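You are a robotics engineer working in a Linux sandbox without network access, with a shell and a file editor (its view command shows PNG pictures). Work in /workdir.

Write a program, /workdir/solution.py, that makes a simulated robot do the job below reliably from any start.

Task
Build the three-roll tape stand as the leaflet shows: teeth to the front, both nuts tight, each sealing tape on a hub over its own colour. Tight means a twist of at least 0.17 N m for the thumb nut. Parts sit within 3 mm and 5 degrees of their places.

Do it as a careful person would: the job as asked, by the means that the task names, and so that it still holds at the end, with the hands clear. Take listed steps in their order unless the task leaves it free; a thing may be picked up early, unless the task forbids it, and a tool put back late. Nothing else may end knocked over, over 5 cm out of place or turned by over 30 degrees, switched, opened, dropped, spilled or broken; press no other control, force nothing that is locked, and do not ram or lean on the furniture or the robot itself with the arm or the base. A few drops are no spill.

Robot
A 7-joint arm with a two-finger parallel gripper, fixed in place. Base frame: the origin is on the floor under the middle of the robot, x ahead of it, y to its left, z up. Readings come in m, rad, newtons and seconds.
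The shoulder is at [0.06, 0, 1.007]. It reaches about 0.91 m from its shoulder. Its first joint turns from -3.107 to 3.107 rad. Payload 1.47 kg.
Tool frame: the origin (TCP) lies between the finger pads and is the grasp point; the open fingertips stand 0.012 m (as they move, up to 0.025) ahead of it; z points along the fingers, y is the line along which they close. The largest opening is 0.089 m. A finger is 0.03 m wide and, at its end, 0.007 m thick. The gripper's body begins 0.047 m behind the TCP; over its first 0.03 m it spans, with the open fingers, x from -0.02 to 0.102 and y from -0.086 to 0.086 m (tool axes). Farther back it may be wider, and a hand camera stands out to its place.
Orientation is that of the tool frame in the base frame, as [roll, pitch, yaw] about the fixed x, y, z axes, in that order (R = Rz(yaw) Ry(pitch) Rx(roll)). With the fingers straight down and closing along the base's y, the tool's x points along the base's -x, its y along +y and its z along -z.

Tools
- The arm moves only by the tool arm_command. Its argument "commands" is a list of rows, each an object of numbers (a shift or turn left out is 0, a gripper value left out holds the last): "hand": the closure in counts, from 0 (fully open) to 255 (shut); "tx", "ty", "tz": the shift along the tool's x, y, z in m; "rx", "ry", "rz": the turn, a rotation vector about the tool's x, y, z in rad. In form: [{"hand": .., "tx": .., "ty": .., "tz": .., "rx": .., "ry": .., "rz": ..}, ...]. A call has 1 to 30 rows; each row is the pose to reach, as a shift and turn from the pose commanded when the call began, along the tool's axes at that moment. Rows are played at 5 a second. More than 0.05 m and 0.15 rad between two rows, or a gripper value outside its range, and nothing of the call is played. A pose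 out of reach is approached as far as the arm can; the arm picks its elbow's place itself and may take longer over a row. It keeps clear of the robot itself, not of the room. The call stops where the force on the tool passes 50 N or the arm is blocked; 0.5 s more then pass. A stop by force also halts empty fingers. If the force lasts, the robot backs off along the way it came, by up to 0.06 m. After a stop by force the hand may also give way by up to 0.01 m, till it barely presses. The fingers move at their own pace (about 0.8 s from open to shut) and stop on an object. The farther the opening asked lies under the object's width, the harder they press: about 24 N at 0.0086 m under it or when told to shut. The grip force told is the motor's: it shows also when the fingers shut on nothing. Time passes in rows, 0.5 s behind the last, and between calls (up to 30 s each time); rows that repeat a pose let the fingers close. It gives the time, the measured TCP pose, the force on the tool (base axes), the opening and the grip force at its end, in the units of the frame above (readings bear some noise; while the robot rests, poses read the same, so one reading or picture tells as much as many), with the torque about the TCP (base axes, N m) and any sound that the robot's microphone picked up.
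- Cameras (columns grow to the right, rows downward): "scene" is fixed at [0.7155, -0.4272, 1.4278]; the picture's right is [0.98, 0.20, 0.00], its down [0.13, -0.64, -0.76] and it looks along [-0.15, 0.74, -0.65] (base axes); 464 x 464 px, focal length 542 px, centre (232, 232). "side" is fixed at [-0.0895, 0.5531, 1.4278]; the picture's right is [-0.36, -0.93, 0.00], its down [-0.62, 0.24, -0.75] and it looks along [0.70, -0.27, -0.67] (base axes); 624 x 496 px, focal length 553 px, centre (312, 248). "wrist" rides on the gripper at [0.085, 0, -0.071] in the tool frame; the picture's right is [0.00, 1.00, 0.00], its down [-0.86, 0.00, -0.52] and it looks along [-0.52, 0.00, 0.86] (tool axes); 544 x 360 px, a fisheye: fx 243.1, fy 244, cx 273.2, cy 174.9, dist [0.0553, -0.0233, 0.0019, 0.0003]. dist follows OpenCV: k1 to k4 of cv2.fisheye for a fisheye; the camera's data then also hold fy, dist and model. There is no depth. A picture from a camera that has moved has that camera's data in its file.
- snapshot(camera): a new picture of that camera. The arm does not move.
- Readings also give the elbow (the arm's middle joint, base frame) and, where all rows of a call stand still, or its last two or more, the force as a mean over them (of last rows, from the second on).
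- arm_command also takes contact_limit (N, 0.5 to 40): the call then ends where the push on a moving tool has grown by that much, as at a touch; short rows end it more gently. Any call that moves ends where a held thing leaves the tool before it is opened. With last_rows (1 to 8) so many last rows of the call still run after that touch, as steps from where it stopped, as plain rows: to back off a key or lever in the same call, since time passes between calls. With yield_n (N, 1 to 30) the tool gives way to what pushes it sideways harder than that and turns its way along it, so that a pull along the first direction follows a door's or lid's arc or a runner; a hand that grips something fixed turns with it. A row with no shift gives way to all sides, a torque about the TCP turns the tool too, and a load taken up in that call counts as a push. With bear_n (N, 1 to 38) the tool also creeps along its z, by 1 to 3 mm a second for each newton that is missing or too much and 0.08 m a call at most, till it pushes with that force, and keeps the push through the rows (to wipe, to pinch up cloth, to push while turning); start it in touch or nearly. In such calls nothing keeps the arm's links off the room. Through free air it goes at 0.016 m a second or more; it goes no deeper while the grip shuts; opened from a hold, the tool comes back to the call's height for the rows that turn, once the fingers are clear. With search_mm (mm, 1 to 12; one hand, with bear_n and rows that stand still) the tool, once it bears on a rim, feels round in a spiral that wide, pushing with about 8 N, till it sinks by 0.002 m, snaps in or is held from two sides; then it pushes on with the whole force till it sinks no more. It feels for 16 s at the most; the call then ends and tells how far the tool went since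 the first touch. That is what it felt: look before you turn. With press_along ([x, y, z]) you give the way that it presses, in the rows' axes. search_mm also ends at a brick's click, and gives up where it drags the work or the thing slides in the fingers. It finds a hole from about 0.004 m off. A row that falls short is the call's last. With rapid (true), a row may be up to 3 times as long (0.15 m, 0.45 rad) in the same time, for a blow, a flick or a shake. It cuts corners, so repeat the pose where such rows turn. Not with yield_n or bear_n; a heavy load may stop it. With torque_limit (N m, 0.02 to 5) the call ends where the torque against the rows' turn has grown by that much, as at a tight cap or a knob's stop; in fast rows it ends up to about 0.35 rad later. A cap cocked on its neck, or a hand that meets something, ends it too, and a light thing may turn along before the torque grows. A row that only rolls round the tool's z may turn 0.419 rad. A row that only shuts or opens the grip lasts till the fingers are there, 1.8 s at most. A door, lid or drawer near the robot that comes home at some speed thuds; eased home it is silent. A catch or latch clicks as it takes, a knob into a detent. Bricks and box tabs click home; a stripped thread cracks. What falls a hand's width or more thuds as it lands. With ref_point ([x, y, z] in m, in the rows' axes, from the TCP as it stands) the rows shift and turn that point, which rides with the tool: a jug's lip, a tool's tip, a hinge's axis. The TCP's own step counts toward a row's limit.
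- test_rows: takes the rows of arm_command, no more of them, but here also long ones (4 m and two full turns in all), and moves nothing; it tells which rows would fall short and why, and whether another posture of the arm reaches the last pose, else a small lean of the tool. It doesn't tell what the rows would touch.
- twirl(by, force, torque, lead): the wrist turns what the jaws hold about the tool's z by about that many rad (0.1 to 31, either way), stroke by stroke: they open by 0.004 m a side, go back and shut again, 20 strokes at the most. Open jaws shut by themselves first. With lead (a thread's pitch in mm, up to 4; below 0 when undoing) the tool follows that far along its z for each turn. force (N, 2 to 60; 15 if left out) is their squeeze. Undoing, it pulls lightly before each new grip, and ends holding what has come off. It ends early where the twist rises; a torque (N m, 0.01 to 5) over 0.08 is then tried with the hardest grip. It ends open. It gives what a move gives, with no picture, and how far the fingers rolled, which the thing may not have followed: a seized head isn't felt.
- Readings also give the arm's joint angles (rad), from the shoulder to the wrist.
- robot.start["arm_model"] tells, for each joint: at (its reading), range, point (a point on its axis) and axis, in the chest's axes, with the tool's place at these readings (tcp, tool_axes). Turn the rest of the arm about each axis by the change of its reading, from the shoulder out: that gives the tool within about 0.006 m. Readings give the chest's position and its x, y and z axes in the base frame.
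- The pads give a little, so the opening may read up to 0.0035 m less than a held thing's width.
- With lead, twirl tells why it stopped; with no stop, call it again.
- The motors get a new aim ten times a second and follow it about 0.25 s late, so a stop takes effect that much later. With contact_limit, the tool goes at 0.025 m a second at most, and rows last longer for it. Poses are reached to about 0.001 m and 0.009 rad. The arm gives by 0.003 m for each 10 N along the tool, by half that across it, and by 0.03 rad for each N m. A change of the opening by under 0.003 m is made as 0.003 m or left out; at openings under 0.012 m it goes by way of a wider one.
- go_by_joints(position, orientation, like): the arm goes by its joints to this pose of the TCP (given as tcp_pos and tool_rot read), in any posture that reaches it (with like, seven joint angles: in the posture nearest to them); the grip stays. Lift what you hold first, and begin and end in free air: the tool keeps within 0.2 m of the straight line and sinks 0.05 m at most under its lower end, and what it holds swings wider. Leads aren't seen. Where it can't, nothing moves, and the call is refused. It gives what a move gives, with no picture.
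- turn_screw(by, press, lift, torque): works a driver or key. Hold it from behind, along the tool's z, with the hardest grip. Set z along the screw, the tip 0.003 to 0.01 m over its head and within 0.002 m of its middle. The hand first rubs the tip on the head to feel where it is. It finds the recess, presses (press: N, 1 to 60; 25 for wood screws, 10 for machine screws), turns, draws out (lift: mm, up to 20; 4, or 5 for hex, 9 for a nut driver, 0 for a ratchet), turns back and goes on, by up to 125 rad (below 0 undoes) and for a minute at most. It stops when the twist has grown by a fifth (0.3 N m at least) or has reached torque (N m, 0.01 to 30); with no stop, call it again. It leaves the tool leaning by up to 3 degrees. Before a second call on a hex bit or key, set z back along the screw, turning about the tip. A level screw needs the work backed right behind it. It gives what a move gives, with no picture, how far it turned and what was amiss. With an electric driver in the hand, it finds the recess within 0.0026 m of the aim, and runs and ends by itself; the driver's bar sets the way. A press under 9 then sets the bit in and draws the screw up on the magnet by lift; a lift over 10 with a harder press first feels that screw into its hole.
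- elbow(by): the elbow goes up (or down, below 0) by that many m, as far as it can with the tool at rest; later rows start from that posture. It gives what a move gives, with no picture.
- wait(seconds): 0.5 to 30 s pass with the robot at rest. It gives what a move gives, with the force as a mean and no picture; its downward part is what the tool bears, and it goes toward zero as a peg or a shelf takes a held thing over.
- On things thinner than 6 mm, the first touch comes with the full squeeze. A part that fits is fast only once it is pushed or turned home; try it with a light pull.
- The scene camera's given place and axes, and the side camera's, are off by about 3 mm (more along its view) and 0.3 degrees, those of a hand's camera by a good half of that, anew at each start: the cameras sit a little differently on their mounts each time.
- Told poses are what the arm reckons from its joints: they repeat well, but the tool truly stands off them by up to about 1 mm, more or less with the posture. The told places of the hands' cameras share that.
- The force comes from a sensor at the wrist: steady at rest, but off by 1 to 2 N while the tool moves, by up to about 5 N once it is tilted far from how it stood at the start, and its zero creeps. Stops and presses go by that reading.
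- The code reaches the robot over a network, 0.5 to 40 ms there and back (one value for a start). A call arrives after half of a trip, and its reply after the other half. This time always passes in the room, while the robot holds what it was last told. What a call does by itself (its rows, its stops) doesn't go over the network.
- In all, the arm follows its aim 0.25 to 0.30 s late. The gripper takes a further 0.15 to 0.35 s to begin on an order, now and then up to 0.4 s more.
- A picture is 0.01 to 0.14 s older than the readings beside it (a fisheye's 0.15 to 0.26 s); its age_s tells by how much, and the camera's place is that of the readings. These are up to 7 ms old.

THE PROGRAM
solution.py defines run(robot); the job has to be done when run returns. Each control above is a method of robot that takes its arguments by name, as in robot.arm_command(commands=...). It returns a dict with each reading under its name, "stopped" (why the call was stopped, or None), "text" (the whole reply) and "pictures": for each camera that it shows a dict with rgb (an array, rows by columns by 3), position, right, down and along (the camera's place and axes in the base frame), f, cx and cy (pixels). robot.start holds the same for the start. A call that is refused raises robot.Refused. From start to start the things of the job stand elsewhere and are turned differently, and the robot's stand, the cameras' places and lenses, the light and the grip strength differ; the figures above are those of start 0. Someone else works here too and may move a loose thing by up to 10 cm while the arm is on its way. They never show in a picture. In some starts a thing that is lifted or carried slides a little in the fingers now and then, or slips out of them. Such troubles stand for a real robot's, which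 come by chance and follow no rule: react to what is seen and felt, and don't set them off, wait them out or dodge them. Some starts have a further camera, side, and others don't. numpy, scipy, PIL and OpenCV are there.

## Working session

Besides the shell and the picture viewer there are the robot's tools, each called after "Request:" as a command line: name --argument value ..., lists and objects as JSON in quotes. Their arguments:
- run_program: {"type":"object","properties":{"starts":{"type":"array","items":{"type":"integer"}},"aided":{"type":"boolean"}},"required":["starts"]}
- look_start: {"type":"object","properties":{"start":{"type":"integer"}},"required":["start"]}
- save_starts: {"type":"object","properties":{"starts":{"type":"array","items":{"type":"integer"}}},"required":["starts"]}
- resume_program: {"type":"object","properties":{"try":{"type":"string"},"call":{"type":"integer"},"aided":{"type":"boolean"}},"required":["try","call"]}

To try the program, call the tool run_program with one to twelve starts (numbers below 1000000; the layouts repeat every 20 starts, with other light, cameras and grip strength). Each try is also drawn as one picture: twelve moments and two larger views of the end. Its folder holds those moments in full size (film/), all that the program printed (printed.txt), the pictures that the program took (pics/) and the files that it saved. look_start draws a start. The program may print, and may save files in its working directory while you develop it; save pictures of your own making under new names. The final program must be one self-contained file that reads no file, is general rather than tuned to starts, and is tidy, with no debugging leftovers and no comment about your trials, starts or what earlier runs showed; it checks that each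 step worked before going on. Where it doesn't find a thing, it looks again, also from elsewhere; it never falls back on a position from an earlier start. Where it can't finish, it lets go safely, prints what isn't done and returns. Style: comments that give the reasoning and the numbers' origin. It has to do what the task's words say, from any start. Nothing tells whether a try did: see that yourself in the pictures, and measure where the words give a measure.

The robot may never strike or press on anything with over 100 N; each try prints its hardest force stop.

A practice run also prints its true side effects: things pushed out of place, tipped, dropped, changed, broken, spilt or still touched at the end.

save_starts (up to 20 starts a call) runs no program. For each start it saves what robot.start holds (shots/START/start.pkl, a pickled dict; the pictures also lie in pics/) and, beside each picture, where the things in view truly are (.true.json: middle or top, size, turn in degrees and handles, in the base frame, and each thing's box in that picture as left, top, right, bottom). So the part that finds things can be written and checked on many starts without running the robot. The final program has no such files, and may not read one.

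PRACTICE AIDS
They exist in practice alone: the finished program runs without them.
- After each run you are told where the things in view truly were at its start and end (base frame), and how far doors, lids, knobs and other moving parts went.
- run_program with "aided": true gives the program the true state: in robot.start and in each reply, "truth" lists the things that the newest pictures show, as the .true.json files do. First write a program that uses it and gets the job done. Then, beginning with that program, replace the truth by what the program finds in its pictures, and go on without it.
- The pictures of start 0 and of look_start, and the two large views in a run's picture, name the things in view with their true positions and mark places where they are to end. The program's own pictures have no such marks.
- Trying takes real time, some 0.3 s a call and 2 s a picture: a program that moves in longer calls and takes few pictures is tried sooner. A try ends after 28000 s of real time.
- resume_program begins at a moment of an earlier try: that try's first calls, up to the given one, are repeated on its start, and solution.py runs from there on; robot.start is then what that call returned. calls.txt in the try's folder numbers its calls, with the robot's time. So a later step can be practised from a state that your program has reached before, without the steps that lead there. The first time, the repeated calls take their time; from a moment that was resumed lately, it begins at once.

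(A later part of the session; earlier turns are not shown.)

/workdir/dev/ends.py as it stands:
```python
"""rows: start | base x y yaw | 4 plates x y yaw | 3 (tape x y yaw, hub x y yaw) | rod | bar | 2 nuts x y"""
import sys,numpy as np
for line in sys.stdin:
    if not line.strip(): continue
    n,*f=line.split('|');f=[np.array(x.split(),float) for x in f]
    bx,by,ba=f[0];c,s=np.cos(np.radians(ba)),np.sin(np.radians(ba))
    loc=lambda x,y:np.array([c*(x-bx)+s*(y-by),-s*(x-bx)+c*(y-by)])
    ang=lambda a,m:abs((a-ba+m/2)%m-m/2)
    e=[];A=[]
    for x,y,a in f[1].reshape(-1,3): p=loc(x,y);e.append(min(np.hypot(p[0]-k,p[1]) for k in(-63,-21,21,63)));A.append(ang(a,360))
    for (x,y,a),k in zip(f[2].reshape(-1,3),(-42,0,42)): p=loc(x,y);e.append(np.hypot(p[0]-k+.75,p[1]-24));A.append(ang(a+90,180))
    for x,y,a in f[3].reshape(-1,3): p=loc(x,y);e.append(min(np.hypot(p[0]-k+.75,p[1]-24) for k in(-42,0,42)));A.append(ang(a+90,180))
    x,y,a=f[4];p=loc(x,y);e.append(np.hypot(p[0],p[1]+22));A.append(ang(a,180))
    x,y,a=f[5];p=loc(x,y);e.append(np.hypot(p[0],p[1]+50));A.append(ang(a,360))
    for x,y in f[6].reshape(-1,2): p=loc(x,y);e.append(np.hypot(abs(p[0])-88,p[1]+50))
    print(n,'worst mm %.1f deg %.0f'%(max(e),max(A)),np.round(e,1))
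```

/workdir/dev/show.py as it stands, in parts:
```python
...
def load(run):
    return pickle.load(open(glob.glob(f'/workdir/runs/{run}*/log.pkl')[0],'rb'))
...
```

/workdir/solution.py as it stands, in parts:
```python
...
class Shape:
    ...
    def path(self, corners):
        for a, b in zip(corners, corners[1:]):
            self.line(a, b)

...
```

View /workdir/v/a.png

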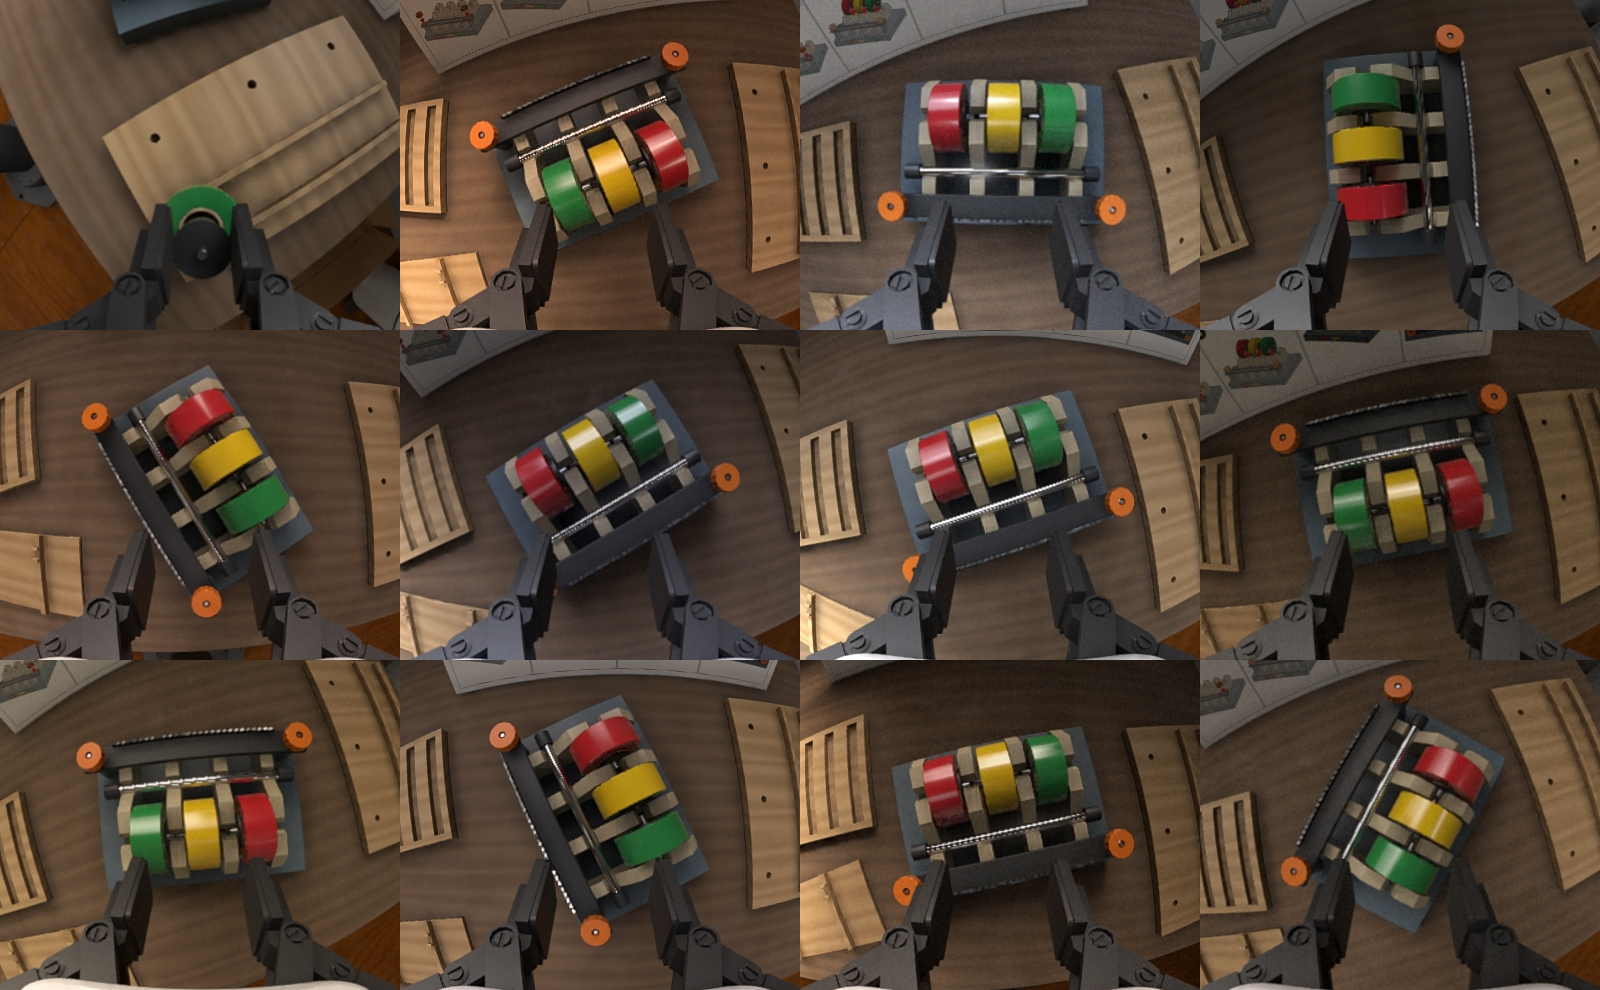

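```bash
cd /workdir/dev; cat > bias.py <<'EOF'
import glob,pickle,numpy as np,sys
R=[];H=[]
for f in sorted(sum([glob.glob(f'/workdir/runs/{r}_*/log.pkl') for r in sys.argv[1:]],[])):
    L=pickle.load(open(f,'rb'))
    T=[c[2]['truth'] for c in L['calls'] if c[0]=='snapshot' and 'truth' in c[2]][-1]
    g=lambda n:[np.array(t['centre'])*1000 for t in T if t['name']==n]
    b=[t for t in T if t['name']=='tape stand base']
    if not b or len(g('thumb nut'))<2 or len(g('sealing tape'))<3: continue
    if not R: print(b[0],[t for t in T if t['name']=='roll hub'][0])
    b=b[0];a=np.radians(b.get('turn',b.get('yaw')));c,s=np.cos(a),np.sin(a);M=np.array([[c,s],[-s,c]])
    o=np.array(b['centre'][:2])*1000
    t=[M@(p[:2]-o)-(k,24) for p,k in zip(g('sealing tape'),(-42,0,42))]
    h=[M@(p[:2]-o) for p in g('roll hub')];h=[p-(42*round(p[0]/42),24) for p in h]
    if max(abs(p).max() for p in t+h)>6: continue
    R+=t;H+=h
R=np.array(R);H=np.array(H)
print(len(R),'tape',R.mean(0),R.std(0),R.min(0),R.max(0));print('hub',H.mean(0),H.std(0),H.min(0),H.max(0))
print(np.sort(R[:,0]).round(1))
EOF
python bias.py 030 032; cat ../start0/pics/000_scene.json | head -30; ls ../start0 ../start0/pics; python - <<'EOF'
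import json
d=json.load(open('/workdir/shots/0/pics/'+[f for f in __import__('os').listdir('/workdir/shots/0/pics') if 'scene.true' in f][0]))
for t in (d if isinstance(d,list) else d.get('things',d)): print(t)
EOF
```

```text
{'name': 'tape stand base', 'centre': [0.629, 0.269, 0.769], 'size': [0.208, 0.144, 0.079], 'yaw': 118.0, 'tilt': 0, 'foot_top_z': [0.73, 0.809]} {'name': 'roll hub', 'centre': [0.588, 0.295, 0.79], 'size': [0.031, 0.031, 0.04], 'yaw': 28.0, 'tilt': 90, 'foot_top_z': [0.773, 0.807]}
69 tape [-0.13874433  0.06876329] [1.00511191 0.54227877] [-2.52118159 -1.35782848] [2.12435565 1.66000111]
hub [-0.05672987  0.03348415] [0.82508527 0.55281149] [-1.74403563 -1.11571024] [2.12435565 1.60549062]
[-2.5 -2.2 -2.  -1.7 -1.6 -1.6 -1.6 -1.5 -1.5 -1.5 -1.3 -1.3 -1.2 -1.1
 -1.1 -1.1 -0.9 -0.8 -0.7 -0.7 -0.7 -0.5 -0.4 -0.3 -0.3 -0.3 -0.3 -0.3
 -0.3 -0.2 -0.2 -0.2 -0.2 -0.2 -0.2 -0.1  0.1  0.1  0.2  0.2  0.2  0.2
  0.2  0.2  0.2  0.3  0.3  0.4  0.4  0.4  0.4  0.5  0.5  0.6  0.6  0.6
  0.7  0.8  0.9  0.9  1.1  1.1  1.2  1.4  1.4  1.5  1.7  1.8  2.1]
{"position": [0.7155, -0.4272, 1.4278], "right": [0.9794, 0.2021, 0.0], "down": [0.1319, -0.6391, -0.7577], "along": [-0.1532, 0.7421, -0.6526], "f": 541.5, "cx": 232.0, "cy": 232.0, "age_s": 0.047}../start0:
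pics

../start0/pics:
000_scene.json
000_scene.png
000_side.json
000_side.png
000_wrist.json
000_wrist.png
{'name': 'tape stand base', 'centre': [0.628, 0.269, 0.769], 'size': [0.208, 0.144, 0.079], 'yaw': 118.0, 'tilt': 0, 'foot_top_z': [0.73, 0.809], 'box': [210, 205, 324, 322]}
{'name': 'cheek plate', 'centre': [0.418, 0.555, 0.764], 'size': [0.012, 0.12, 0.056], 'yaw': -36.0, 'tilt': 0, 'foot_top_z': [0.736, 0.792], 'box': [168, 140, 214, 178]}
{'name': 'cheek plate', 'centre': [0.447, 0.534, 0.764], 'size': [0.012, 0.12, 0.056], 'yaw': -36.0, 'tilt': 0, 'foot_top_z': [0.736, 0.792], 'box': [178, 146, 224, 186]}
{'name': 'cheek plate', 'centre': [0.476, 0.513, 0.764], 'size': [0.012, 0.12, 0.056], 'yaw': 144.0, 'tilt': 0, 'foot_top_z': [0.736, 0.792], 'box': [189, 155, 235, 193]}
{'name': 'cheek plate', 'centre': [0.505, 0.492, 0.764], 'size': [0.012, 0.12, 0.056], 'yaw': -36.0, 'tilt': 0, 'foot_top_z': [0.736, 0.792], 'box': [200, 159, 246, 201]}
{'name': 'sealing tape', 'centre': [0.778, 0.061, 0.767], 'size': [0.058, 0.058, 0.024], 'yaw': -51.0, 'tilt': 0, 'foot_top_z': [0.755, 0.779], 'box': [321, 348, 364, 391]}
{'name': 'roll hub', 'centre': [0.661, 0.062, 0.756], 'size': [0.031, 0.031, 0.04], 'yaw': -51.0, 'tilt': 0, 'foot_top_z': [0.736, 0.776], 'box': [253, 345, 274, 370]}
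{'name': 'sealing tape', 'centre': [0.847, 0.118, 0.767], 'size': [0.058, 0.058, 0.024], 'yaw': -51.0, 'tilt': 0, 'foot_top_z': [0.755, 0.779], 'box': [370, 326, 412, 366]}
{'name': 'roll hub', 'centre': [0.731, 0.119, 0.756], 'size': [0.031, 0.031, 0.04], 'yaw': -51.0, 'tilt': 0, 'foot_top_z': [0.736, 0.776], 'box': [304, 324, 324, 348]}
{'name': 'sealing tape', 'centre': [0.708, 0.004, 0.767], 'size': [0.058, 0.058, 0.024], 'yaw': -51.0, 'tilt': 0, 'foot_top_z': [0.755, 0.779], 'box': [268, 371, 311, 417]}
{'name': 'roll hub', 'centre': [0.801, 0.176, 0.756], 'size': [0.031, 0.031, 0.04], 'yaw': -51.0, 'tilt': 0, 'foot_top_z': [0.736, 0.776], 'box': [351, 304, 371, 327]}
{'name': 'guide rod', 'centre': [0.352, 0.419, 0.75], 'size': [0.17, 0.014, 0.014], 'yaw': -39.0, 'tilt': 9, 'foot_top_z': [0.742, 0.758], 'box': [121, 175, 170, 219]}
{'name': 'tear bar', 'centre': [0.321, 0.38, 0.754], 'size': [0.2, 0.02, 0.015], 'yaw': -39.0, 'tilt': 0, 'foot_top_z': [0.746, 0.761], 'box': [96, 180, 154, 233]}
{'name': 'thumb nut', 'centre': [0.419, 0.197, 0.737], 'size': [0.024, 0.024, 0.014], 'yaw': -133.0, 'tilt': 0, 'foot_top_z': [0.73, 0.744], 'box': [133, 273, 147, 286]}
{'name': 'thumb nut', 'centre': [0.599, 0.084, 0.737], 'size': [0.024, 0.024, 0.014], 'yaw': -1.0, 'tilt': 0, 'foot_top_z': [0.73, 0.744], 'box': [218, 339, 233, 355]}
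{'name': 'roll holder', 'centre': [0.76, 0.083, 0.742], 'size': [0.14, 0.256, 0.025], 'yaw': -51.0, 'tilt': 0, 'foot_top_z': [0.73, 0.755], 'box': [233, 304, 426, 444]}
```

Request:
run_program --starts '[112,113,114,115,116,117,118,119,7340,52861,90402,431773]'

```text
start 112: the program ran to its end; ended at 1189 s after 663 calls; force stops 0; side effects: none; picture: runs/034_start112/film.png
truly, at the start (base frame, m): tape stand base middle [0.5, 0.292, 0.769], turned 159.0 degrees; cheek plate middle [0.28, 0.545, 0.764], turned -49.0 degrees; cheek plate middle [0.304, 0.518, 0.764], turned -49.0 degrees; cheek plate middle [0.327, 0.491, 0.764], turned 131.0 degrees; cheek plate middle [0.351, 0.464, 0.764], turned -49.0 degrees; sealing tape middle [0.62, 0.03, 0.767], turned -50.0 degrees; roll hub middle [0.504, 0.029, 0.756], turned -50.0 degrees; sealing tape middle [0.689, 0.087, 0.767], turned -50.0 degrees; roll hub middle [0.573, 0.087, 0.756], turned -50.0 degrees; sealing tape middle [0.551, -0.028, 0.767], turned -50.0 degrees; roll hub middle [0.642, 0.144, 0.756], turned -50.0 degrees; guide rod middle [0.212, 0.416, 0.75], turned -49.0 degrees; tear bar middle [0.175, 0.384, 0.754], turned -49.0 degrees; thumb nut middle [0.293, 0.225, 0.737], turned 117.0 degrees; thumb nut middle [0.421, 0.171, 0.737], turned 76.0 degrees; roll holder middle [0.602, 0.051, 0.742], turned -50.0 degrees
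truly, at the end (base frame, m): tape stand base middle [0.5, 0.292, 0.769], turned 159.0 degrees; cheek plate middle [0.559, 0.27, 0.772], turned 159.0 degrees; cheek plate middle [0.519, 0.284, 0.772], turned 159.0 degrees; cheek plate middle [0.48, 0.299, 0.772], turned 159.0 degrees; cheek plate middle [0.441, 0.314, 0.772], turned 159.0 degrees; sealing tape middle [0.531, 0.254, 0.789], turned 68.0 degrees; roll hub middle [0.452, 0.285, 0.79], turned -111.0 degrees; sealing tape middle [0.491, 0.27, 0.789], turned 69.0 degrees; roll hub middle [0.531, 0.254, 0.79], turned 69.0 degrees; sealing tape middle [0.452, 0.285, 0.789], turned -111.0 degrees; roll hub middle [0.491, 0.27, 0.79], turned -111.0 degrees; guide rod middle [0.507, 0.313, 0.782], turned -21.0 degrees; tear bar middle [0.517, 0.339, 0.796], turned 159.0 degrees; thumb nut middle [0.6, 0.307, 0.803], turned 74.0 degrees; thumb nut middle [0.435, 0.37, 0.803], turned 116.0 degrees; tape stand leaflet middle [0.659, 0.479, 0.863], turned -48.0 degrees
The tape stand is built.

start 113: the program ran to its end; ended at 1365 s after 795 calls; force stops 0; side effects: none; picture: runs/034_start113/film.png
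truly, at the start (base frame, m): tape stand base middle [0.543, 0.347, 0.769], turned 44.0 degrees; cheek plate middle [0.307, 0.552, 0.764], turned -20.0 degrees; cheek plate middle [0.341, 0.54, 0.764], turned -20.0 degrees; cheek plate middle [0.374, 0.528, 0.764], turned 160.0 degrees; cheek plate middle [0.408, 0.516, 0.764], turned -20.0 degrees; sealing tape middle [0.686, 0.097, 0.767], turned -48.0 degrees; roll hub middle [0.569, 0.091, 0.756], turned -48.0 degrees; sealing tape middle [0.752, 0.157, 0.767], turned -48.0 degrees; roll hub middle [0.636, 0.151, 0.756], turned -48.0 degrees; sealing tape middle [0.619, 0.036, 0.767], turned -48.0 degrees; roll hub middle [0.702, 0.212, 0.756], turned -48.0 degrees; guide rod middle [0.226, 0.454, 0.75], turned -42.0 degrees; tear bar middle [0.193, 0.417, 0.754], turned -42.0 degrees; thumb nut middle [0.349, 0.35, 0.737], turned 171.0 degrees; thumb nut middle [0.436, 0.247, 0.737], turned 105.0 degrees; roll holder middle [0.667, 0.117, 0.742], turned -48.0 degrees
truly, at the end (base frame, m): tape stand base middle [0.537, 0.306, 0.769], turned 110.0 degrees; cheek plate middle [0.559, 0.247, 0.772], turned 110.0 degrees; cheek plate middle [0.543, 0.286, 0.772], turned 110.0 degrees; cheek plate middle [0.529, 0.326, 0.772], turned 110.0 degrees; cheek plate middle [0.516, 0.365, 0.772], turned 110.0 degrees; sealing tape middle [0.529, 0.258, 0.789], turned 23.0 degrees; roll hub middle [0.5, 0.337, 0.79], turned -161.0 degrees; sealing tape middle [0.514, 0.298, 0.789], turned 20.0 degrees; roll hub middle [0.529, 0.258, 0.79], turned -158.0 degrees; sealing tape middle [0.5, 0.337, 0.789], turned 20.0 degrees; roll hub middle [0.514, 0.298, 0.79], turned -160.0 degrees; guide rod middle [0.558, 0.313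, 0.782], turned -70.0 degrees; tear bar middle [0.584, 0.323, 0.796], turned 110.0 degrees; thumb nut middle [0.554, 0.405, 0.803], turned 66.0 degrees; thumb nut middle [0.614, 0.24, 0.803], turned 88.0 degrees; roll holder middle [0.667, 0.117, 0.742], turned -48.0 degrees
Trying again: the arm was stopped: stopped in row 3: the held thing left the tool; the commanded pose is now the measured one
Trying again: the thumb nut is not where it was
Trying again: the thumb nut is not where it was
The tape stand is built.

start 114: the program ran to its end; ended at 1229 s after 697 calls; force stops 0; side effects: none; picture: runs/034_start114/film.png
truly, at the start (base frame, m): tape stand base middle [0.568, 0.231, 0.769], turned -55.0 degrees; cheek plate middle [0.414, 0.479, 0.764], turned -38.0 degrees; cheek plate middle [0.442, 0.457, 0.764], turned -38.0 degrees; cheek plate middle [0.47, 0.434, 0.764], turned 142.0 degrees; cheek plate middle [0.498, 0.412, 0.764], turned -38.0 degrees; sealing tape middle [0.764, 0.083, 0.767], turned -46.0 degrees; roll hub middle [0.648, 0.074, 0.756], turned -46.0 degrees; sealing tape middle [0.829, 0.146, 0.767], turned -46.0 degrees; roll hub middle [0.712, 0.137, 0.756], turned -46.0 degrees; sealing tape middle [0.699, 0.021, 0.767], turned -46.0 degrees; roll hub middle [0.777, 0.199, 0.756], turned -46.0 degrees; guide rod middle [0.324, 0.371, 0.75], turned -54.0 degrees; tear bar middle [0.284, 0.342, 0.754], turned -54.0 degrees; thumb nut middle [0.491, 0.076, 0.737], turned 58.0 degrees; thumb nut middle [0.55, 0.061, 0.737], turned -45.0 degrees; roll holder middle [0.744, 0.103, 0.742], turned -46.0 degrees
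truly, at the end (base frame, m): tape stand base middle [0.568, 0.231, 0.769], turned -55.0 degrees; cheek plate middle [0.531, 0.282, 0.772], turned -55.0 degrees; cheek plate middle [0.556, 0.248, 0.772], turned -55.0 degrees; cheek plate middle [0.58, 0.214, 0.772], turned -55.0 degrees; cheek plate middle [0.604, 0.179, 0.772], turned -55.0 degrees; sealing tape middle [0.563, 0.28, 0.789], turned -142.0 degrees; roll hub middle [0.612, 0.21, 0.79], turned -145.0 degrees; sealing tape middle [0.588, 0.244, 0.789], turned -145.0 degrees; roll hub middle [0.562, 0.28, 0.79], turned -144.0 degrees; sealing tape middle [0.612, 0.21, 0.789], turned -145.0 degrees; roll hub middle [0.589, 0.244, 0.79], turned -145.0 degrees; guide rod middle [0.551, 0.217, 0.782], turned 125.0 degrees; tear bar middle [0.527, 0.201, 0.796], turned -55.0 degrees; thumb nut middle [0.476, 0.274, 0.803], turned 15.0 degrees; thumb nut middle [0.577, 0.13, 0.803], turned -25.0 degrees; cheek holder middle [0.456, 0.445, 0.737], turned -38.0 degrees
The tape stand is built.

start 115: the program ran to its end; ended at 1246 s after 710 calls; force stops 0; side effects: none; picture: runs/034_start115/film.png
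truly, at the start (base frame, m): tape stand base middle [0.531, 0.341, 0.769], turned 61.0 degrees; cheek plate middle [0.337, 0.544, 0.764], turned -26.0 degrees; cheek plate middle [0.369, 0.528, 0.764], turned -26.0 degrees; cheek plate middle [0.401, 0.512, 0.764], turned 154.0 degrees; cheek plate middle [0.433, 0.496, 0.764], turned -26.0 degrees; sealing tape middle [0.673, 0.138, 0.767], turned -57.0 degrees; roll hub middle [0.557, 0.15, 0.756], turned -57.0 degrees; sealing tape middle [0.748, 0.188, 0.767], turned -57.0 degrees; roll hub middle [0.632, 0.2, 0.756], turned -57.0 degrees; sealing tape middle [0.598, 0.088, 0.767], turned -57.0 degrees; roll hub middle [0.707, 0.249, 0.756], turned -57.0 degrees; guide rod middle [0.269, 0.433, 0.75], turned -46.0 degrees; tear bar middle [0.233, 0.399, 0.754], turned -46.0 degrees; thumb nut middle [0.359, 0.23, 0.737], turned -144.0 degrees; thumb nut middle [0.379, 0.168, 0.737], turned -101.0 degrees; bar holder middle [0.249, 0.414, 0.74], turned -46.0 degrees
truly, at the end (base frame, m): tape stand base middle [0.523, 0.33, 0.769], turned 111.0 degrees; cheek plate middle [0.546, 0.272, 0.772], turned 111.0 degrees; cheek plate middle [0.531, 0.311, 0.772], turned 111.0 degrees; cheek plate middle [0.515, 0.35, 0.772], turned 111.0 degrees; cheek plate middle [0.5, 0.389, 0.772], turned 111.0 degrees; sealing tape middle [0.516, 0.283, 0.789], turned 21.0 degrees; roll hub middle [0.485, 0.36, 0.79], turned -159.0 degrees; sealing tape middle [0.5, 0.322, 0.789], turned 21.0 degrees; roll hub middle [0.516, 0.283, 0.79], turned -159.0 degrees; sealing tape middle [0.485, 0.361, 0.789], turned 21.0 degrees; roll hub middle [0.5, 0.322, 0.79], turned 22.0 degrees; guide rod middle [0.543, 0.339, 0.782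], turned -69.0 degrees; tear bar middle [0.569, 0.349, 0.796], turned 112.0 degrees; thumb nut middle [0.537, 0.43, 0.803], turned 27.0 degrees; thumb nut middle [0.601, 0.266, 0.803], turned 15.0 degrees; roll holder middle [0.657, 0.161, 0.742], turned -57.0 degrees
Trying again: the arm was stopped: stopped in row 3: the held thing left the tool; the commanded pose is now the measured one
The tape stand is built.

start 116: the program ran to its end; ended at 1263 s after 694 calls; force stops 0; side effects: none; picture: runs/034_start116/film.png
truly, at the start (base frame, m): tape stand base middle [0.431, 0.325, 0.769], turned -39.0 degrees; cheek plate middle [0.305, 0.564, 0.764], turned -45.0 degrees; cheek plate middle [0.33, 0.539, 0.764], turned -45.0 degrees; cheek plate middle [0.356, 0.513, 0.764], turned 135.0 degrees; cheek plate middle [0.381, 0.488, 0.764], turned -45.0 degrees; sealing tape middle [0.626, 0.089, 0.767], turned -43.0 degrees; roll hub middle [0.511, 0.073, 0.756], turned -43.0 degrees; sealing tape middle [0.687, 0.155, 0.767], turned -43.0 degrees; roll hub middle [0.572, 0.139, 0.756], turned -43.0 degrees; sealing tape middle [0.565, 0.022, 0.767], turned -43.0 degrees; roll hub middle [0.633, 0.205, 0.756], turned -43.0 degrees; guide rod middle [0.204, 0.437, 0.75], turned -51.0 degrees; tear bar middle [0.166, 0.406, 0.754], turned -51.0 degrees; thumb nut middle [0.29, 0.244, 0.737], turned -136.0 degrees; thumb nut middle [0.41, 0.13, 0.737], turned 34.0 degrees; roll holder middle [0.606, 0.107, 0.742], turned -43.0 degrees
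truly, at the end (base frame, m): tape stand base middle [0.43, 0.325, 0.769], turned -39.0 degrees; cheek plate middle [0.382, 0.365, 0.772], turned -39.0 degrees; cheek plate middle [0.414, 0.338, 0.772], turned -39.0 degrees; cheek plate middle [0.447, 0.312, 0.772], turned -39.0 degrees; cheek plate middle [0.479, 0.285, 0.772], turned -39.0 degrees; sealing tape middle [0.413, 0.37, 0.789], turned 51.0 degrees; roll hub middle [0.478, 0.318, 0.79], turned -130.0 degrees; sealing tape middle [0.446, 0.343, 0.789], turned -129.0 degrees; roll hub middle [0.414, 0.37, 0.79], turned 51.0 degrees; sealing tape middle [0.477, 0.318, 0.789], turned 50.0 degrees; roll hub middle [0.446, 0.343, 0.79], turned 51.0 degrees; guide rod middle [0.416, 0.308, 0.782], turned -39.0 degrees; tear bar middle [0.398, 0.286, 0.796], turned -39.0 degrees; thumb nut middle [0.467, 0.231, 0.803], turned -164.0 degrees; thumb nut middle [0.33, 0.342, 0.803], turned -12.0 degrees; tape stand leaflet middle [0.682, 0.385, 0.863], turned -47.0 degrees
Trying again: the fingers missed the thumb nut
The tape stand is built.

start 117: the program ran to its end; ended at 1564 s after 847 calls; force stops 0; side effects: none; picture: runs/034_start117/film.png
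truly, at the start (base frame, m): tape stand base middle [0.523, 0.294, 0.769], turned -39.0 degrees; cheek plate middle [0.329, 0.546, 0.764], turned -52.0 degrees; cheek plate middle [0.351, 0.517, 0.764], turned -52.0 degrees; cheek plate middle [0.373, 0.489, 0.764], turned 128.0 degrees; cheek plate middle [0.395, 0.46, 0.764], turned -52.0 degrees; sealing tape middle [0.704, 0.098, 0.767], turned -50.0 degrees; roll hub middle [0.588, 0.096, 0.756], turned -50.0 degrees; sealing tape middle [0.773, 0.157, 0.767], turned -50.0 degrees; roll hub middle [0.656, 0.155, 0.756], turned -50.0 degrees; sealing tape middle [0.636, 0.04, 0.767], turned -50.0 degrees; roll hub middle [0.725, 0.213, 0.756], turned -50.0 degrees; guide rod middle [0.239, 0.405, 0.75], turned -42.0 degrees; tear bar middle [0.206, 0.369, 0.754], turned -42.0 degrees; thumb nut middle [0.353, 0.232, 0.737], turned -159.0 degrees; thumb nut middle [0.474, 0.151, 0.737], turned -26.0 degrees; bar holder middle [0.22, 0.385, 0.74], turned -42.0 degrees
truly, at the end (base frame, m): tape stand base middle [0.523, 0.293, 0.769], turned -40.0 degrees; cheek plate middle [0.474, 0.333, 0.772], turned -40.0 degrees; cheek plate middle [0.507, 0.306, 0.772], turned -40.0 degrees; cheek plate middle [0.539, 0.28, 0.772], turned -40.0 degrees; cheek plate middle [0.571, 0.252, 0.772], turned -39.0 degrees; sealing tape middle [0.506, 0.338, 0.789], turned -130.0 degrees; roll hub middle [0.57, 0.284, 0.79], turned 50.0 degrees; sealing tape middle [0.538, 0.311, 0.789], turned -130.0 degrees; roll hub middle [0.506, 0.338, 0.79], turned -130.0 degrees; sealing tape middle [0.57, 0.284, 0.789], turned -129.0 degrees; roll hub middle [0.538, 0.311, 0.79], turned -130.0 degrees; guide rod middle [0.509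, 0.276, 0.782], turned -40.0 degrees; tear bar middle [0.491, 0.254, 0.796], turned -40.0 degrees; thumb nut middle [0.558, 0.198, 0.803], turned -8.0 degrees; thumb nut middle [0.423, 0.31, 0.803], turned 83.0 degrees; tape stand leaflet middle [0.707, 0.471, 0.863], turned -46.0 degrees
Trying again: the arm was stopped: stopped in row 5: the held thing left the tool; the commanded pose is now the measured one
The tape stand is built.

start 118: the program ran to its end; ended at 1170 s after 659 calls; force stops 0; side effects: none; picture: runs/034_start118/film.png
truly, at the start (base frame, m): tape stand base middle [0.503, -0.195, 0.769], turned 29.0 degrees; cheek plate middle [0.518, 0.127, 0.764], turned -79.0 degrees; cheek plate middle [0.525, 0.091, 0.764], turned -79.0 degrees; cheek plate middle [0.532, 0.056, 0.764], turned 101.0 degrees; cheek plate middle [0.539, 0.021, 0.764], turned -79.0 degrees; sealing tape middle [0.439, -0.478, 0.767], turned -85.0 degrees; roll hub middle [0.342, -0.412, 0.756], turned -85.0 degrees; sealing tape middle [0.528, -0.469, 0.767], turned -85.0 degrees; roll hub middle [0.432, -0.404, 0.756], turned -85.0 degrees; sealing tape middle [0.349, -0.486, 0.767], turned -85.0 degrees; roll hub middle [0.522, -0.396, 0.756], turned -85.0 degrees; guide rod middle [0.379, 0.098, 0.75], turned -95.0 degrees; tear bar middle [0.33, 0.103, 0.754], turned -95.0 degrees; thumb nut middle [0.292, -0.216, 0.737], turned -66.0 degrees; thumb nut middle [0.322, -0.162, 0.737], turned -59.0 degrees; cheek holder middle [0.528, 0.074, 0.737], turned -79.0 degrees
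truly, at the end (base frame, m): tape stand base middle [0.503, -0.195, 0.769], turned 28.0 degrees; cheek plate middle [0.448, -0.225, 0.772], turned 28.0 degrees; cheek plate middle [0.485, -0.205, 0.772], turned 28.0 degrees; cheek plate middle [0.522, -0.186, 0.772], turned 29.0 degrees; cheek plate middle [0.559, -0.166, 0.772], turned 28.0 degrees; sealing tape middle [0.456, -0.194, 0.789], turned 119.0 degrees; roll hub middle [0.53, -0.155, 0.79], turned -61.0 degrees; sealing tape middle [0.493, -0.175, 0.789], turned -63.0 degrees; roll hub middle [0.456, -0.194, 0.79], turned 119.0 degrees; sealing tape middle [0.53, -0.155, 0.789], turned -62.0 degrees; roll hub middle [0.492, -0.175, 0.79], turned 117.0 degrees; guide rod middle [0.514, -0.215, 0.782], turned 28.0 degrees; tear bar middle [0.526, -0.239, 0.796], turned 28.0 degrees; thumb nut middle [0.605, -0.198, 0.803], turned 119.0 degrees; thumb nut middle [0.45, -0.281, 0.803], turned -127.0 degrees; tape stand leaflet middle [0.793, -0.277, 0.863], turned -93.0 degrees
truly, parts that move: teal mailer right inner wall turns from 90 (shut) to 0 (open) degrees: 0 at the start, 0 to 0 on the way, 0 at the end
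The tape stand is built.

start 119: the program ran to its end; ended at 1145 s after 652 calls; force stops 0; side effects: none; picture: runs/034_start119/film.png
truly, at the start (base frame, m): tape stand base middle [0.561, 0.335, 0.769], turned -64.0 degrees; cheek plate middle [0.335, 0.61, 0.764], turned -29.0 degrees; cheek plate middle [0.367, 0.593, 0.764], turned -29.0 degrees; cheek plate middle [0.398, 0.576, 0.764], turned 151.0 degrees; cheek plate middle [0.43, 0.558, 0.764], turned -29.0 degrees; sealing tape middle [0.747, 0.162, 0.767], turned -53.0 degrees; roll hub middle [0.631, 0.166, 0.756], turned -53.0 degrees; sealing tape middle [0.819, 0.216, 0.767], turned -53.0 degrees; roll hub middle [0.702, 0.221, 0.756], turned -53.0 degrees; sealing tape middle [0.675, 0.107, 0.767], turned -53.0 degrees; roll hub middle [0.774, 0.275, 0.756], turned -53.0 degrees; guide rod middle [0.267, 0.474, 0.75], turned -30.0 degrees; tear bar middle [0.243, 0.431, 0.754], turned -30.0 degrees; thumb nut middle [0.381, 0.291, 0.737], turned -21.0 degrees; thumb nut middle [0.508, 0.144, 0.737], turned 4.0 degrees; bar holder middle [0.253, 0.45, 0.74], turned -30.0 degrees
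truly, at the end (base frame, m): tape stand base middle [0.561, 0.334, 0.769], turned -64.0 degrees; cheek plate middle [0.534, 0.391, 0.772], turned -64.0 degrees; cheek plate middle [0.553, 0.353, 0.772], turned -64.0 degrees; cheek plate middle [0.571, 0.316, 0.772], turned -64.0 degrees; cheek plate middle [0.589, 0.278, 0.772], turned -64.0 degrees; sealing tape middle [0.564, 0.384, 0.789], turned 26.0 degrees; roll hub middle [0.601, 0.307, 0.79], turned 25.0 degrees; sealing tape middle [0.583, 0.344, 0.789], turned -153.0 degrees; roll hub middle [0.564, 0.384, 0.79], turned 26.0 degrees; sealing tape middle [0.601, 0.307, 0.789], turned -154.0 degrees; roll hub middle [0.583, 0.345, 0.79], turned -154.0 degrees; guide rod middle [0.542, 0.324, 0.782], turned 116.0 degrees; tear bar middle [0.516, 0.313, 0.796], turned -64.0 degrees; thumb nut middle [0.478, 0.391, 0.803], turned 2.0 degrees; thumb nut middle [0.555, 0.233, 0.803], turned -135.0 degrees; roll holder middle [0.73, 0.184, 0.742], turned -53.0 degrees
The tape stand is built.

start 7340: the program ran to its end; ended at 1167 s after 670 calls; force stops 0; side effects: none; picture: runs/034_start7340/film.png
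truly, at the start (base frame, m): tape stand base middle [0.629, 0.269, 0.769], turned 118.0 degrees; cheek plate middle [0.418, 0.555, 0.764], turned -36.0 degrees; cheek plate middle [0.447, 0.534, 0.764], turned -36.0 degrees; cheek plate middle [0.476, 0.513, 0.764], turned 144.0 degrees; cheek plate middle [0.505, 0.492, 0.764], turned -36.0 degrees; sealing tape middle [0.778, 0.061, 0.767], turned -51.0 degrees; roll hub middle [0.661, 0.062, 0.756], turned -51.0 degrees; sealing tape middle [0.847, 0.118, 0.767], turned -51.0 degrees; roll hub middle [0.731, 0.118, 0.756], turned -51.0 degrees; sealing tape middle [0.708, 0.004, 0.767], turned -51.0 degrees; roll hub middle [0.801, 0.175, 0.756], turned -51.0 degrees; guide rod middle [0.353, 0.419, 0.75], turned -39.0 degrees; tear bar middle [0.321, 0.38, 0.754], turned -39.0 degrees; thumb nut middle [0.419, 0.197, 0.737], turned -133.0 degrees; thumb nut middle [0.599, 0.084, 0.737], turned -1.0 degrees; bar holder middle [0.335, 0.397, 0.74], turned -39.0 degrees
truly, at the end (base frame, m): tape stand base middle [0.628, 0.269, 0.769], turned 118.0 degrees; cheek plate middle [0.658, 0.214, 0.772], turned 118.0 degrees; cheek plate middle [0.638, 0.25, 0.772], turned 118.0 degrees; cheek plate middle [0.618, 0.287, 0.772], turned 118.0 degrees; cheek plate middle [0.599, 0.325, 0.772], turned 118.0 degrees; sealing tape middle [0.627, 0.219, 0.789], turned 29.0 degrees; roll hub middle [0.588, 0.295, 0.79], turned 28.0 degrees; sealing tape middle [0.607, 0.258, 0.789], turned 28.0 degrees; roll hub middle [0.627, 0.219, 0.79], turned 29.0 degrees; sealing tape middle [0.587, 0.295, 0.789], turned 28.0 degrees; roll hub middle [0.607, 0.258, 0.79], turned 28.0 degrees; guide rod middle [0.648, 0.279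, 0.782], turned -62.0 degrees; tear bar middle [0.672, 0.293, 0.796], turned 118.0 degrees; thumb nut middle [0.631, 0.37, 0.803], turned 129.0 degrees; thumb nut middle [0.714, 0.215, 0.803], turned 81.0 degrees; tape stand leaflet middle [0.804, 0.465, 0.863], turned -47.0 degrees
The tape stand is built.

start 52861: the program ran to its end; ended at 1164 s after 661 calls; force stops 0; side effects: none; picture: runs/034_start52861/film.png
truly, at the start (base frame, m): tape stand base middle [0.532, 0.342, 0.769], turned 149.0 degrees; cheek plate middle [0.345, 0.602, 0.764], turned -53.0 degrees; cheek plate middle [0.366, 0.573, 0.764], turned -53.0 degrees; cheek plate middle [0.388, 0.544, 0.764], turned 127.0 degrees; cheek plate middle [0.409, 0.515, 0.764], turned -53.0 degrees; sealing tape middle [0.686, 0.123, 0.767], turned -48.0 degrees; roll hub middle [0.57, 0.119, 0.756], turned -48.0 degrees; sealing tape middle [0.753, 0.183, 0.767], turned -48.0 degrees; roll hub middle [0.637, 0.179, 0.756], turned -48.0 degrees; sealing tape middle [0.619, 0.064, 0.767], turned -48.0 degrees; roll hub middle [0.704, 0.239, 0.756], turned -48.0 degrees; guide rod middle [0.253, 0.454, 0.75], turned -41.0 degrees; tear bar middle [0.221, 0.417, 0.754], turned -41.0 degrees; thumb nut middle [0.439, 0.243, 0.737], turned 179.0 degrees; thumb nut middle [0.374, 0.211, 0.737], turned -76.0 degrees; bar holder middle [0.235, 0.433, 0.74], turned -41.0 degrees
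truly, at the end (base frame, m): tape stand base middle [0.532, 0.342, 0.769], turned 149.0 degrees; cheek plate middle [0.586, 0.31, 0.772], turned 149.0 degrees; cheek plate middle [0.55, 0.331, 0.772], turned 149.0 degrees; cheek plate middle [0.514, 0.352, 0.772], turned 149.0 degrees; cheek plate middle [0.478, 0.375, 0.772], turned 149.0 degrees; sealing tape middle [0.557, 0.298, 0.789], turned 61.0 degrees; roll hub middle [0.484, 0.343, 0.79], turned 58.0 degrees; sealing tape middle [0.519, 0.322, 0.789], turned 59.0 degrees; roll hub middle [0.556, 0.299, 0.79], turned 60.0 degrees; sealing tape middle [0.486, 0.342, 0.789], turned 59.0 degrees; roll hub middle [0.519, 0.322, 0.79], turned -121.0 degrees; guide rod middle [0.544, 0.36, 0.782], turned -31.0 degrees; tear bar middle [0.557, 0.385, 0.796], turned 149.0 degrees; thumb nut middle [0.633, 0.339, 0.803], turned 90.0 degrees; thumb nut middle [0.482, 0.43, 0.803], turned -54.0 degrees; tape stand leaflet middle [0.72, 0.529, 0.863], turned -38.0 degrees
The tape stand is built.

start 90402: the program ran to its end; ended at 1250 s after 710 calls; force stops 0; side effects: none; picture: runs/034_start90402/film.png
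truly, at the start (base frame, m): tape stand base middle [0.578, 0.342, 0.769], turned -42.0 degrees; cheek plate middle [0.369, 0.579, 0.764], turned -49.0 degrees; cheek plate middle [0.393, 0.552, 0.764], turned -49.0 degrees; cheek plate middle [0.416, 0.524, 0.764], turned 131.0 degrees; cheek plate middle [0.44, 0.497, 0.764], turned -49.0 degrees; sealing tape middle [0.727, 0.146, 0.767], turned -38.0 degrees; roll hub middle [0.614, 0.12, 0.756], turned -38.0 degrees; sealing tape middle [0.782, 0.217, 0.767], turned -38.0 degrees; roll hub middle [0.669, 0.191, 0.756], turned -38.0 degrees; sealing tape middle [0.672, 0.074, 0.767], turned -38.0 degrees; roll hub middle [0.724, 0.262, 0.756], turned -38.0 degrees; guide rod middle [0.319, 0.384, 0.75], turned -47.0 degrees; tear bar middle [0.282, 0.35, 0.754], turned -47.0 degrees; thumb nut middle [0.513, 0.25, 0.737], turned 52.0 degrees; thumb nut middle [0.468, 0.227, 0.737], turned -58.0 degrees; roll holder middle [0.705, 0.163, 0.742], turned -38.0 degrees
truly, at the end (base frame, m): tape stand base middle [0.564, 0.351, 0.769], turned -49.0 degrees; cheek plate middle [0.523, 0.399, 0.772], turned -49.0 degrees; cheek plate middle [0.551, 0.367, 0.772], turned -49.0 degrees; cheek plate middle [0.578, 0.336, 0.772], turned -49.0 degrees; cheek plate middle [0.606, 0.304, 0.772], turned -49.0 degrees; sealing tape middle [0.553, 0.4, 0.789], turned 41.0 degrees; roll hub middle [0.61, 0.336, 0.79], turned 41.0 degrees; sealing tape middle [0.582, 0.367, 0.789], turned -138.0 degrees; roll hub middle [0.554, 0.4, 0.79], turned -139.0 degrees; sealing tape middle [0.61, 0.336, 0.789], turned -139.0 degrees; roll hub middle [0.582, 0.368, 0.79], turned -139.0 degrees; guide rod middle [0.548, 0.337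, 0.782], turned 131.0 degrees; tear bar middle [0.526, 0.319, 0.796], turned -49.0 degrees; thumb nut middle [0.469, 0.385, 0.803], turned 62.0 degrees; thumb nut middle [0.584, 0.252, 0.803], turned 132.0 degrees; tape stand leaflet middle [0.688, 0.586, 0.863], turned -38.0 degrees
The tape stand is built.

start 431773: the program ran to its end; ended at 1293 s after 738 calls; force stops 0; side effects: none; picture: runs/034_start431773/film.png
truly, at the start (base frame, m): tape stand base middle [0.543, 0.347, 0.769], turned 44.0 degrees; cheek plate middle [0.307, 0.552, 0.764], turned -20.0 degrees; cheek plate middle [0.341, 0.54, 0.764], turned -20.0 degrees; cheek plate middle [0.375, 0.528, 0.764], turned 160.0 degrees; cheek plate middle [0.408, 0.515, 0.764], turned -20.0 degrees; sealing tape middle [0.686, 0.096, 0.767], turned -48.0 degrees; roll hub middle [0.569, 0.091, 0.756], turned -48.0 degrees; sealing tape middle [0.752, 0.157, 0.767], turned -48.0 degrees; roll hub middle [0.636, 0.151, 0.756], turned -48.0 degrees; sealing tape middle [0.619, 0.036, 0.767], turned -48.0 degrees; roll hub middle [0.702, 0.212, 0.756], turned -48.0 degrees; guide rod middle [0.226, 0.454, 0.75], turned -42.0 degrees; tear bar middle [0.193, 0.417, 0.754], turned -42.0 degrees; thumb nut middle [0.349, 0.35, 0.737], turned 171.0 degrees; thumb nut middle [0.436, 0.247, 0.737], turned 105.0 degrees; cheek holder middle [0.358, 0.534, 0.737], turned -20.0 degrees
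truly, at the end (base frame, m): tape stand base middle [0.533, 0.304, 0.769], turned 114.0 degrees; cheek plate middle [0.559, 0.247, 0.772], turned 114.0 degrees; cheek plate middle [0.541, 0.285, 0.772], turned 114.0 degrees; cheek plate middle [0.524, 0.324, 0.772], turned 114.0 degrees; cheek plate middle [0.508, 0.363, 0.772], turned 114.0 degrees; sealing tape middle [0.529, 0.255, 0.789], turned 24.0 degrees; roll hub middle [0.494, 0.333, 0.79], turned -157.0 degrees; sealing tape middle [0.511, 0.295, 0.789], turned 24.0 degrees; roll hub middle [0.529, 0.255, 0.79], turned -155.0 degrees; sealing tape middle [0.494, 0.333, 0.789], turned 24.0 degrees; roll hub middle [0.511, 0.295, 0.79], turned -156.0 degrees; guide rod middle [0.553, 0.314, 0.782], turned -66.0 degrees; tear bar middle [0.579, 0.324, 0.796], turned 114.0 degrees; thumb nut middle [0.543, 0.405, 0.803], turned 86.0 degrees; thumb nut middle [0.614, 0.244, 0.803], turned 84.0 degrees; roll holder middle [0.667, 0.117, 0.742], turned -48.0 degrees
Trying again: the arm was stopped: stopped in row 3: the held thing left the tool; the commanded pose is now the measured one
Trying again: the arm was stopped: stopped in row 3: the held thing left the tool; the commanded pose is now the measured one
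Trying again: the thumb nut is not where it was
The tape stand is built.
```

```bash
cd /workdir/dev; python ends.py <<'EOF'
112|500 292 159|559 270 159 519 284 159 480 299 159 441 314 159|531 254 68 491 270 69 452 285 -111|452 285 -111 531 254 69 491 270 -111|507 313 -21|517 339 159|600 307 435 370
113|537 306 110|559 247 110 543 286 110 529 326 110 516 365 110|529 258 23 514 298 20 500 337 20|500 337 -161 529 258 -158 514 298 -160|558 313 -70|584 323 110|554 405 614 240
114|568 231 -55|531 282 -55 556 248 -55 580 214 -55 604 179 -55|563 280 -142 588 244 -145 612 210 -145|612 210 -145 562 280 -144 589 244 -145|551 217 125|527 201 -55|476 274 577 130
115|523 330 111|546 272 111 531 311 111 515 350 111 500 389 111|516 283 21 500 322 21 485 361 21|485 360 -159 516 283 -159 500 322 22|543 339 -69|569 349 112|537 430 601 266
116|430 325 -39|382 365 -39 414 338 -39 447 312 -39 479 285 -39|413 370 51 446 343 -129 477 318 50|478 318 -130 414 370 51 446 343 51|416 308 -39|398 286 -39|467 231 330 342
117|523 293 -40|474 333 -40 507 306 -40 539 280 -40 571 252 -39|506 338 -130 538 311 -130 570 284 -129|570 284 50 506 338 -130 538 311 -130|509 276 -40|491 254 -40|558 198 423 310
118|503 -195 28|448 -225 28 485 -205 28 522 -186 29 559 -166 28|456 -194 119 493 -175 -63 530 -155 -62|530 -155 -61 456 -194 119 492 -175 117|514 -215 28|526 -239 28|605 -198 450 -281
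119|561 334 -64|534 391 -64 553 353 -64 571 316 -64 589 278 -64|564 384 26 583 344 -153 601 307 -154|601 307 25 564 384 26 583 345 -154|542 324 116|516 313 -64|478 391 555 233
7340|628 269 118|658 214 118 638 250 118 618 287 118 599 325 118|627 219 29 607 258 28 587 295 28|588 295 28 627 219 29 607 258 28|648 279 -62|672 293 118|631 370 714 215
52861|532 342 149|586 310 149 550 331 149 514 352 149 478 375 149|557 298 61 519 322 59 486 342 59|484 343 58 556 299 60 519 322 -121|544 360 -31|557 385 149|633 339 482 430
90402|564 351 -49|523 399 -49 551 367 -49 578 336 -49 606 304 -49|553 400 41 582 367 -138 610 336 -139|610 336 41 554 400 -139 582 368 -139|548 337 131|526 319 -49|469 385 584 252
431773|533 304 114|559 247 114 541 285 114 524 324 114 508 363 114|529 255 24 511 295 24 494 333 24|494 333 -157 529 255 -155 511 295 -156|553 314 -66|579 324 114|543 405 614 244
EOF
cd ..; python - <<'EOF'
from PIL import Image
import glob,os
W=Image.new('RGB',(1600,990))
for i,n in enumerate([*range(112,120),7340,52861,90402,431773]):
    f=sorted(glob.glob(f'runs/034_start{n}/pics/*wrist*.png'),key=lambda p:int(os.path.basename(p).split('_')[0]))
    W.paste(Image.open(f[-2]).convert('RGB').crop((72,0,472,330)),((i%4)*400,(i//4)*330))
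W.save('v/a.png')
EOF
cmp solution.py runs/034_start112/solution.py && echo same
```

```text
112 worst mm 1.3 deg 1 [0.6 0.8 0.7 0.6 0.4 1.3 1.1 1.1 0.4 1.3 1.  1.  0.2 0.8]
113 worst mm 1.2 deg 3 [0.5 1.2 0.9 0.6 0.4 1.2 0.6 0.6 0.4 1.2 0.6 0.1 0.8 0.4]
114 worst mm 2.2 deg 3 [1.1 0.2 0.2 0.4 0.3 1.6 1.2 1.2 1.2 2.2 1.7 1.3 0.7 0.6]
115 worst mm 1.6 deg 1 [0.9 0.8 0.6 0.5 1.5 1.6 1.4 0.8 1.5 1.6 1.2 1.3 1.1 0.3]
116 worst mm 2.2 deg 1 [1.  0.4 0.7 0.4 1.2 1.9 0.3 0.9 2.2 1.9 0.2 0.6 0.2 0.5]
117 worst mm 1.3 deg 1 [0.9 0.5 0.5 0.6 0.9 0.9 0.9 0.9 0.9 0.9 0.2 0.7 0.3 1.3]
118 worst mm 2.1 deg 1 [0.8 0.6 1.  0.7 2.  2.1 1.9 1.9 2.  1.3 0.9 0.5 0.8 1.3]
119 worst mm 1.4 deg 1 [0.7 1.2 1.2 0.7 1.1 1.4 0.6 0.6 1.1 0.8 0.9 0.9 0.5 0.4]
7340 worst mm 1.0 deg 1 [0.8 0.5 0.6 0.7 1.  0.9 1.  1.  1.  0.9 0.7 0.5 0.2 0.6]
52861 worst mm 1.8 deg 2 [0.4 0.2 0.8 0.6 1.6 1.6 1.8 0.4 0.5 1.6 1.1 0.8 0.6 0.4]
90402 worst mm 1.5 deg 1 [0.6 0.8 0.9 0.9 1.5 0.5 0.9 0.9 1.  0.8 0.7 0.8 0.6 0.2]
431773 worst mm 1.6 deg 1 [0.7 0.6 0.9 1.6 0.6 1.5 1.1 1.1 0.6 1.5 1.1 0.5 0.3 0.5]
same
```

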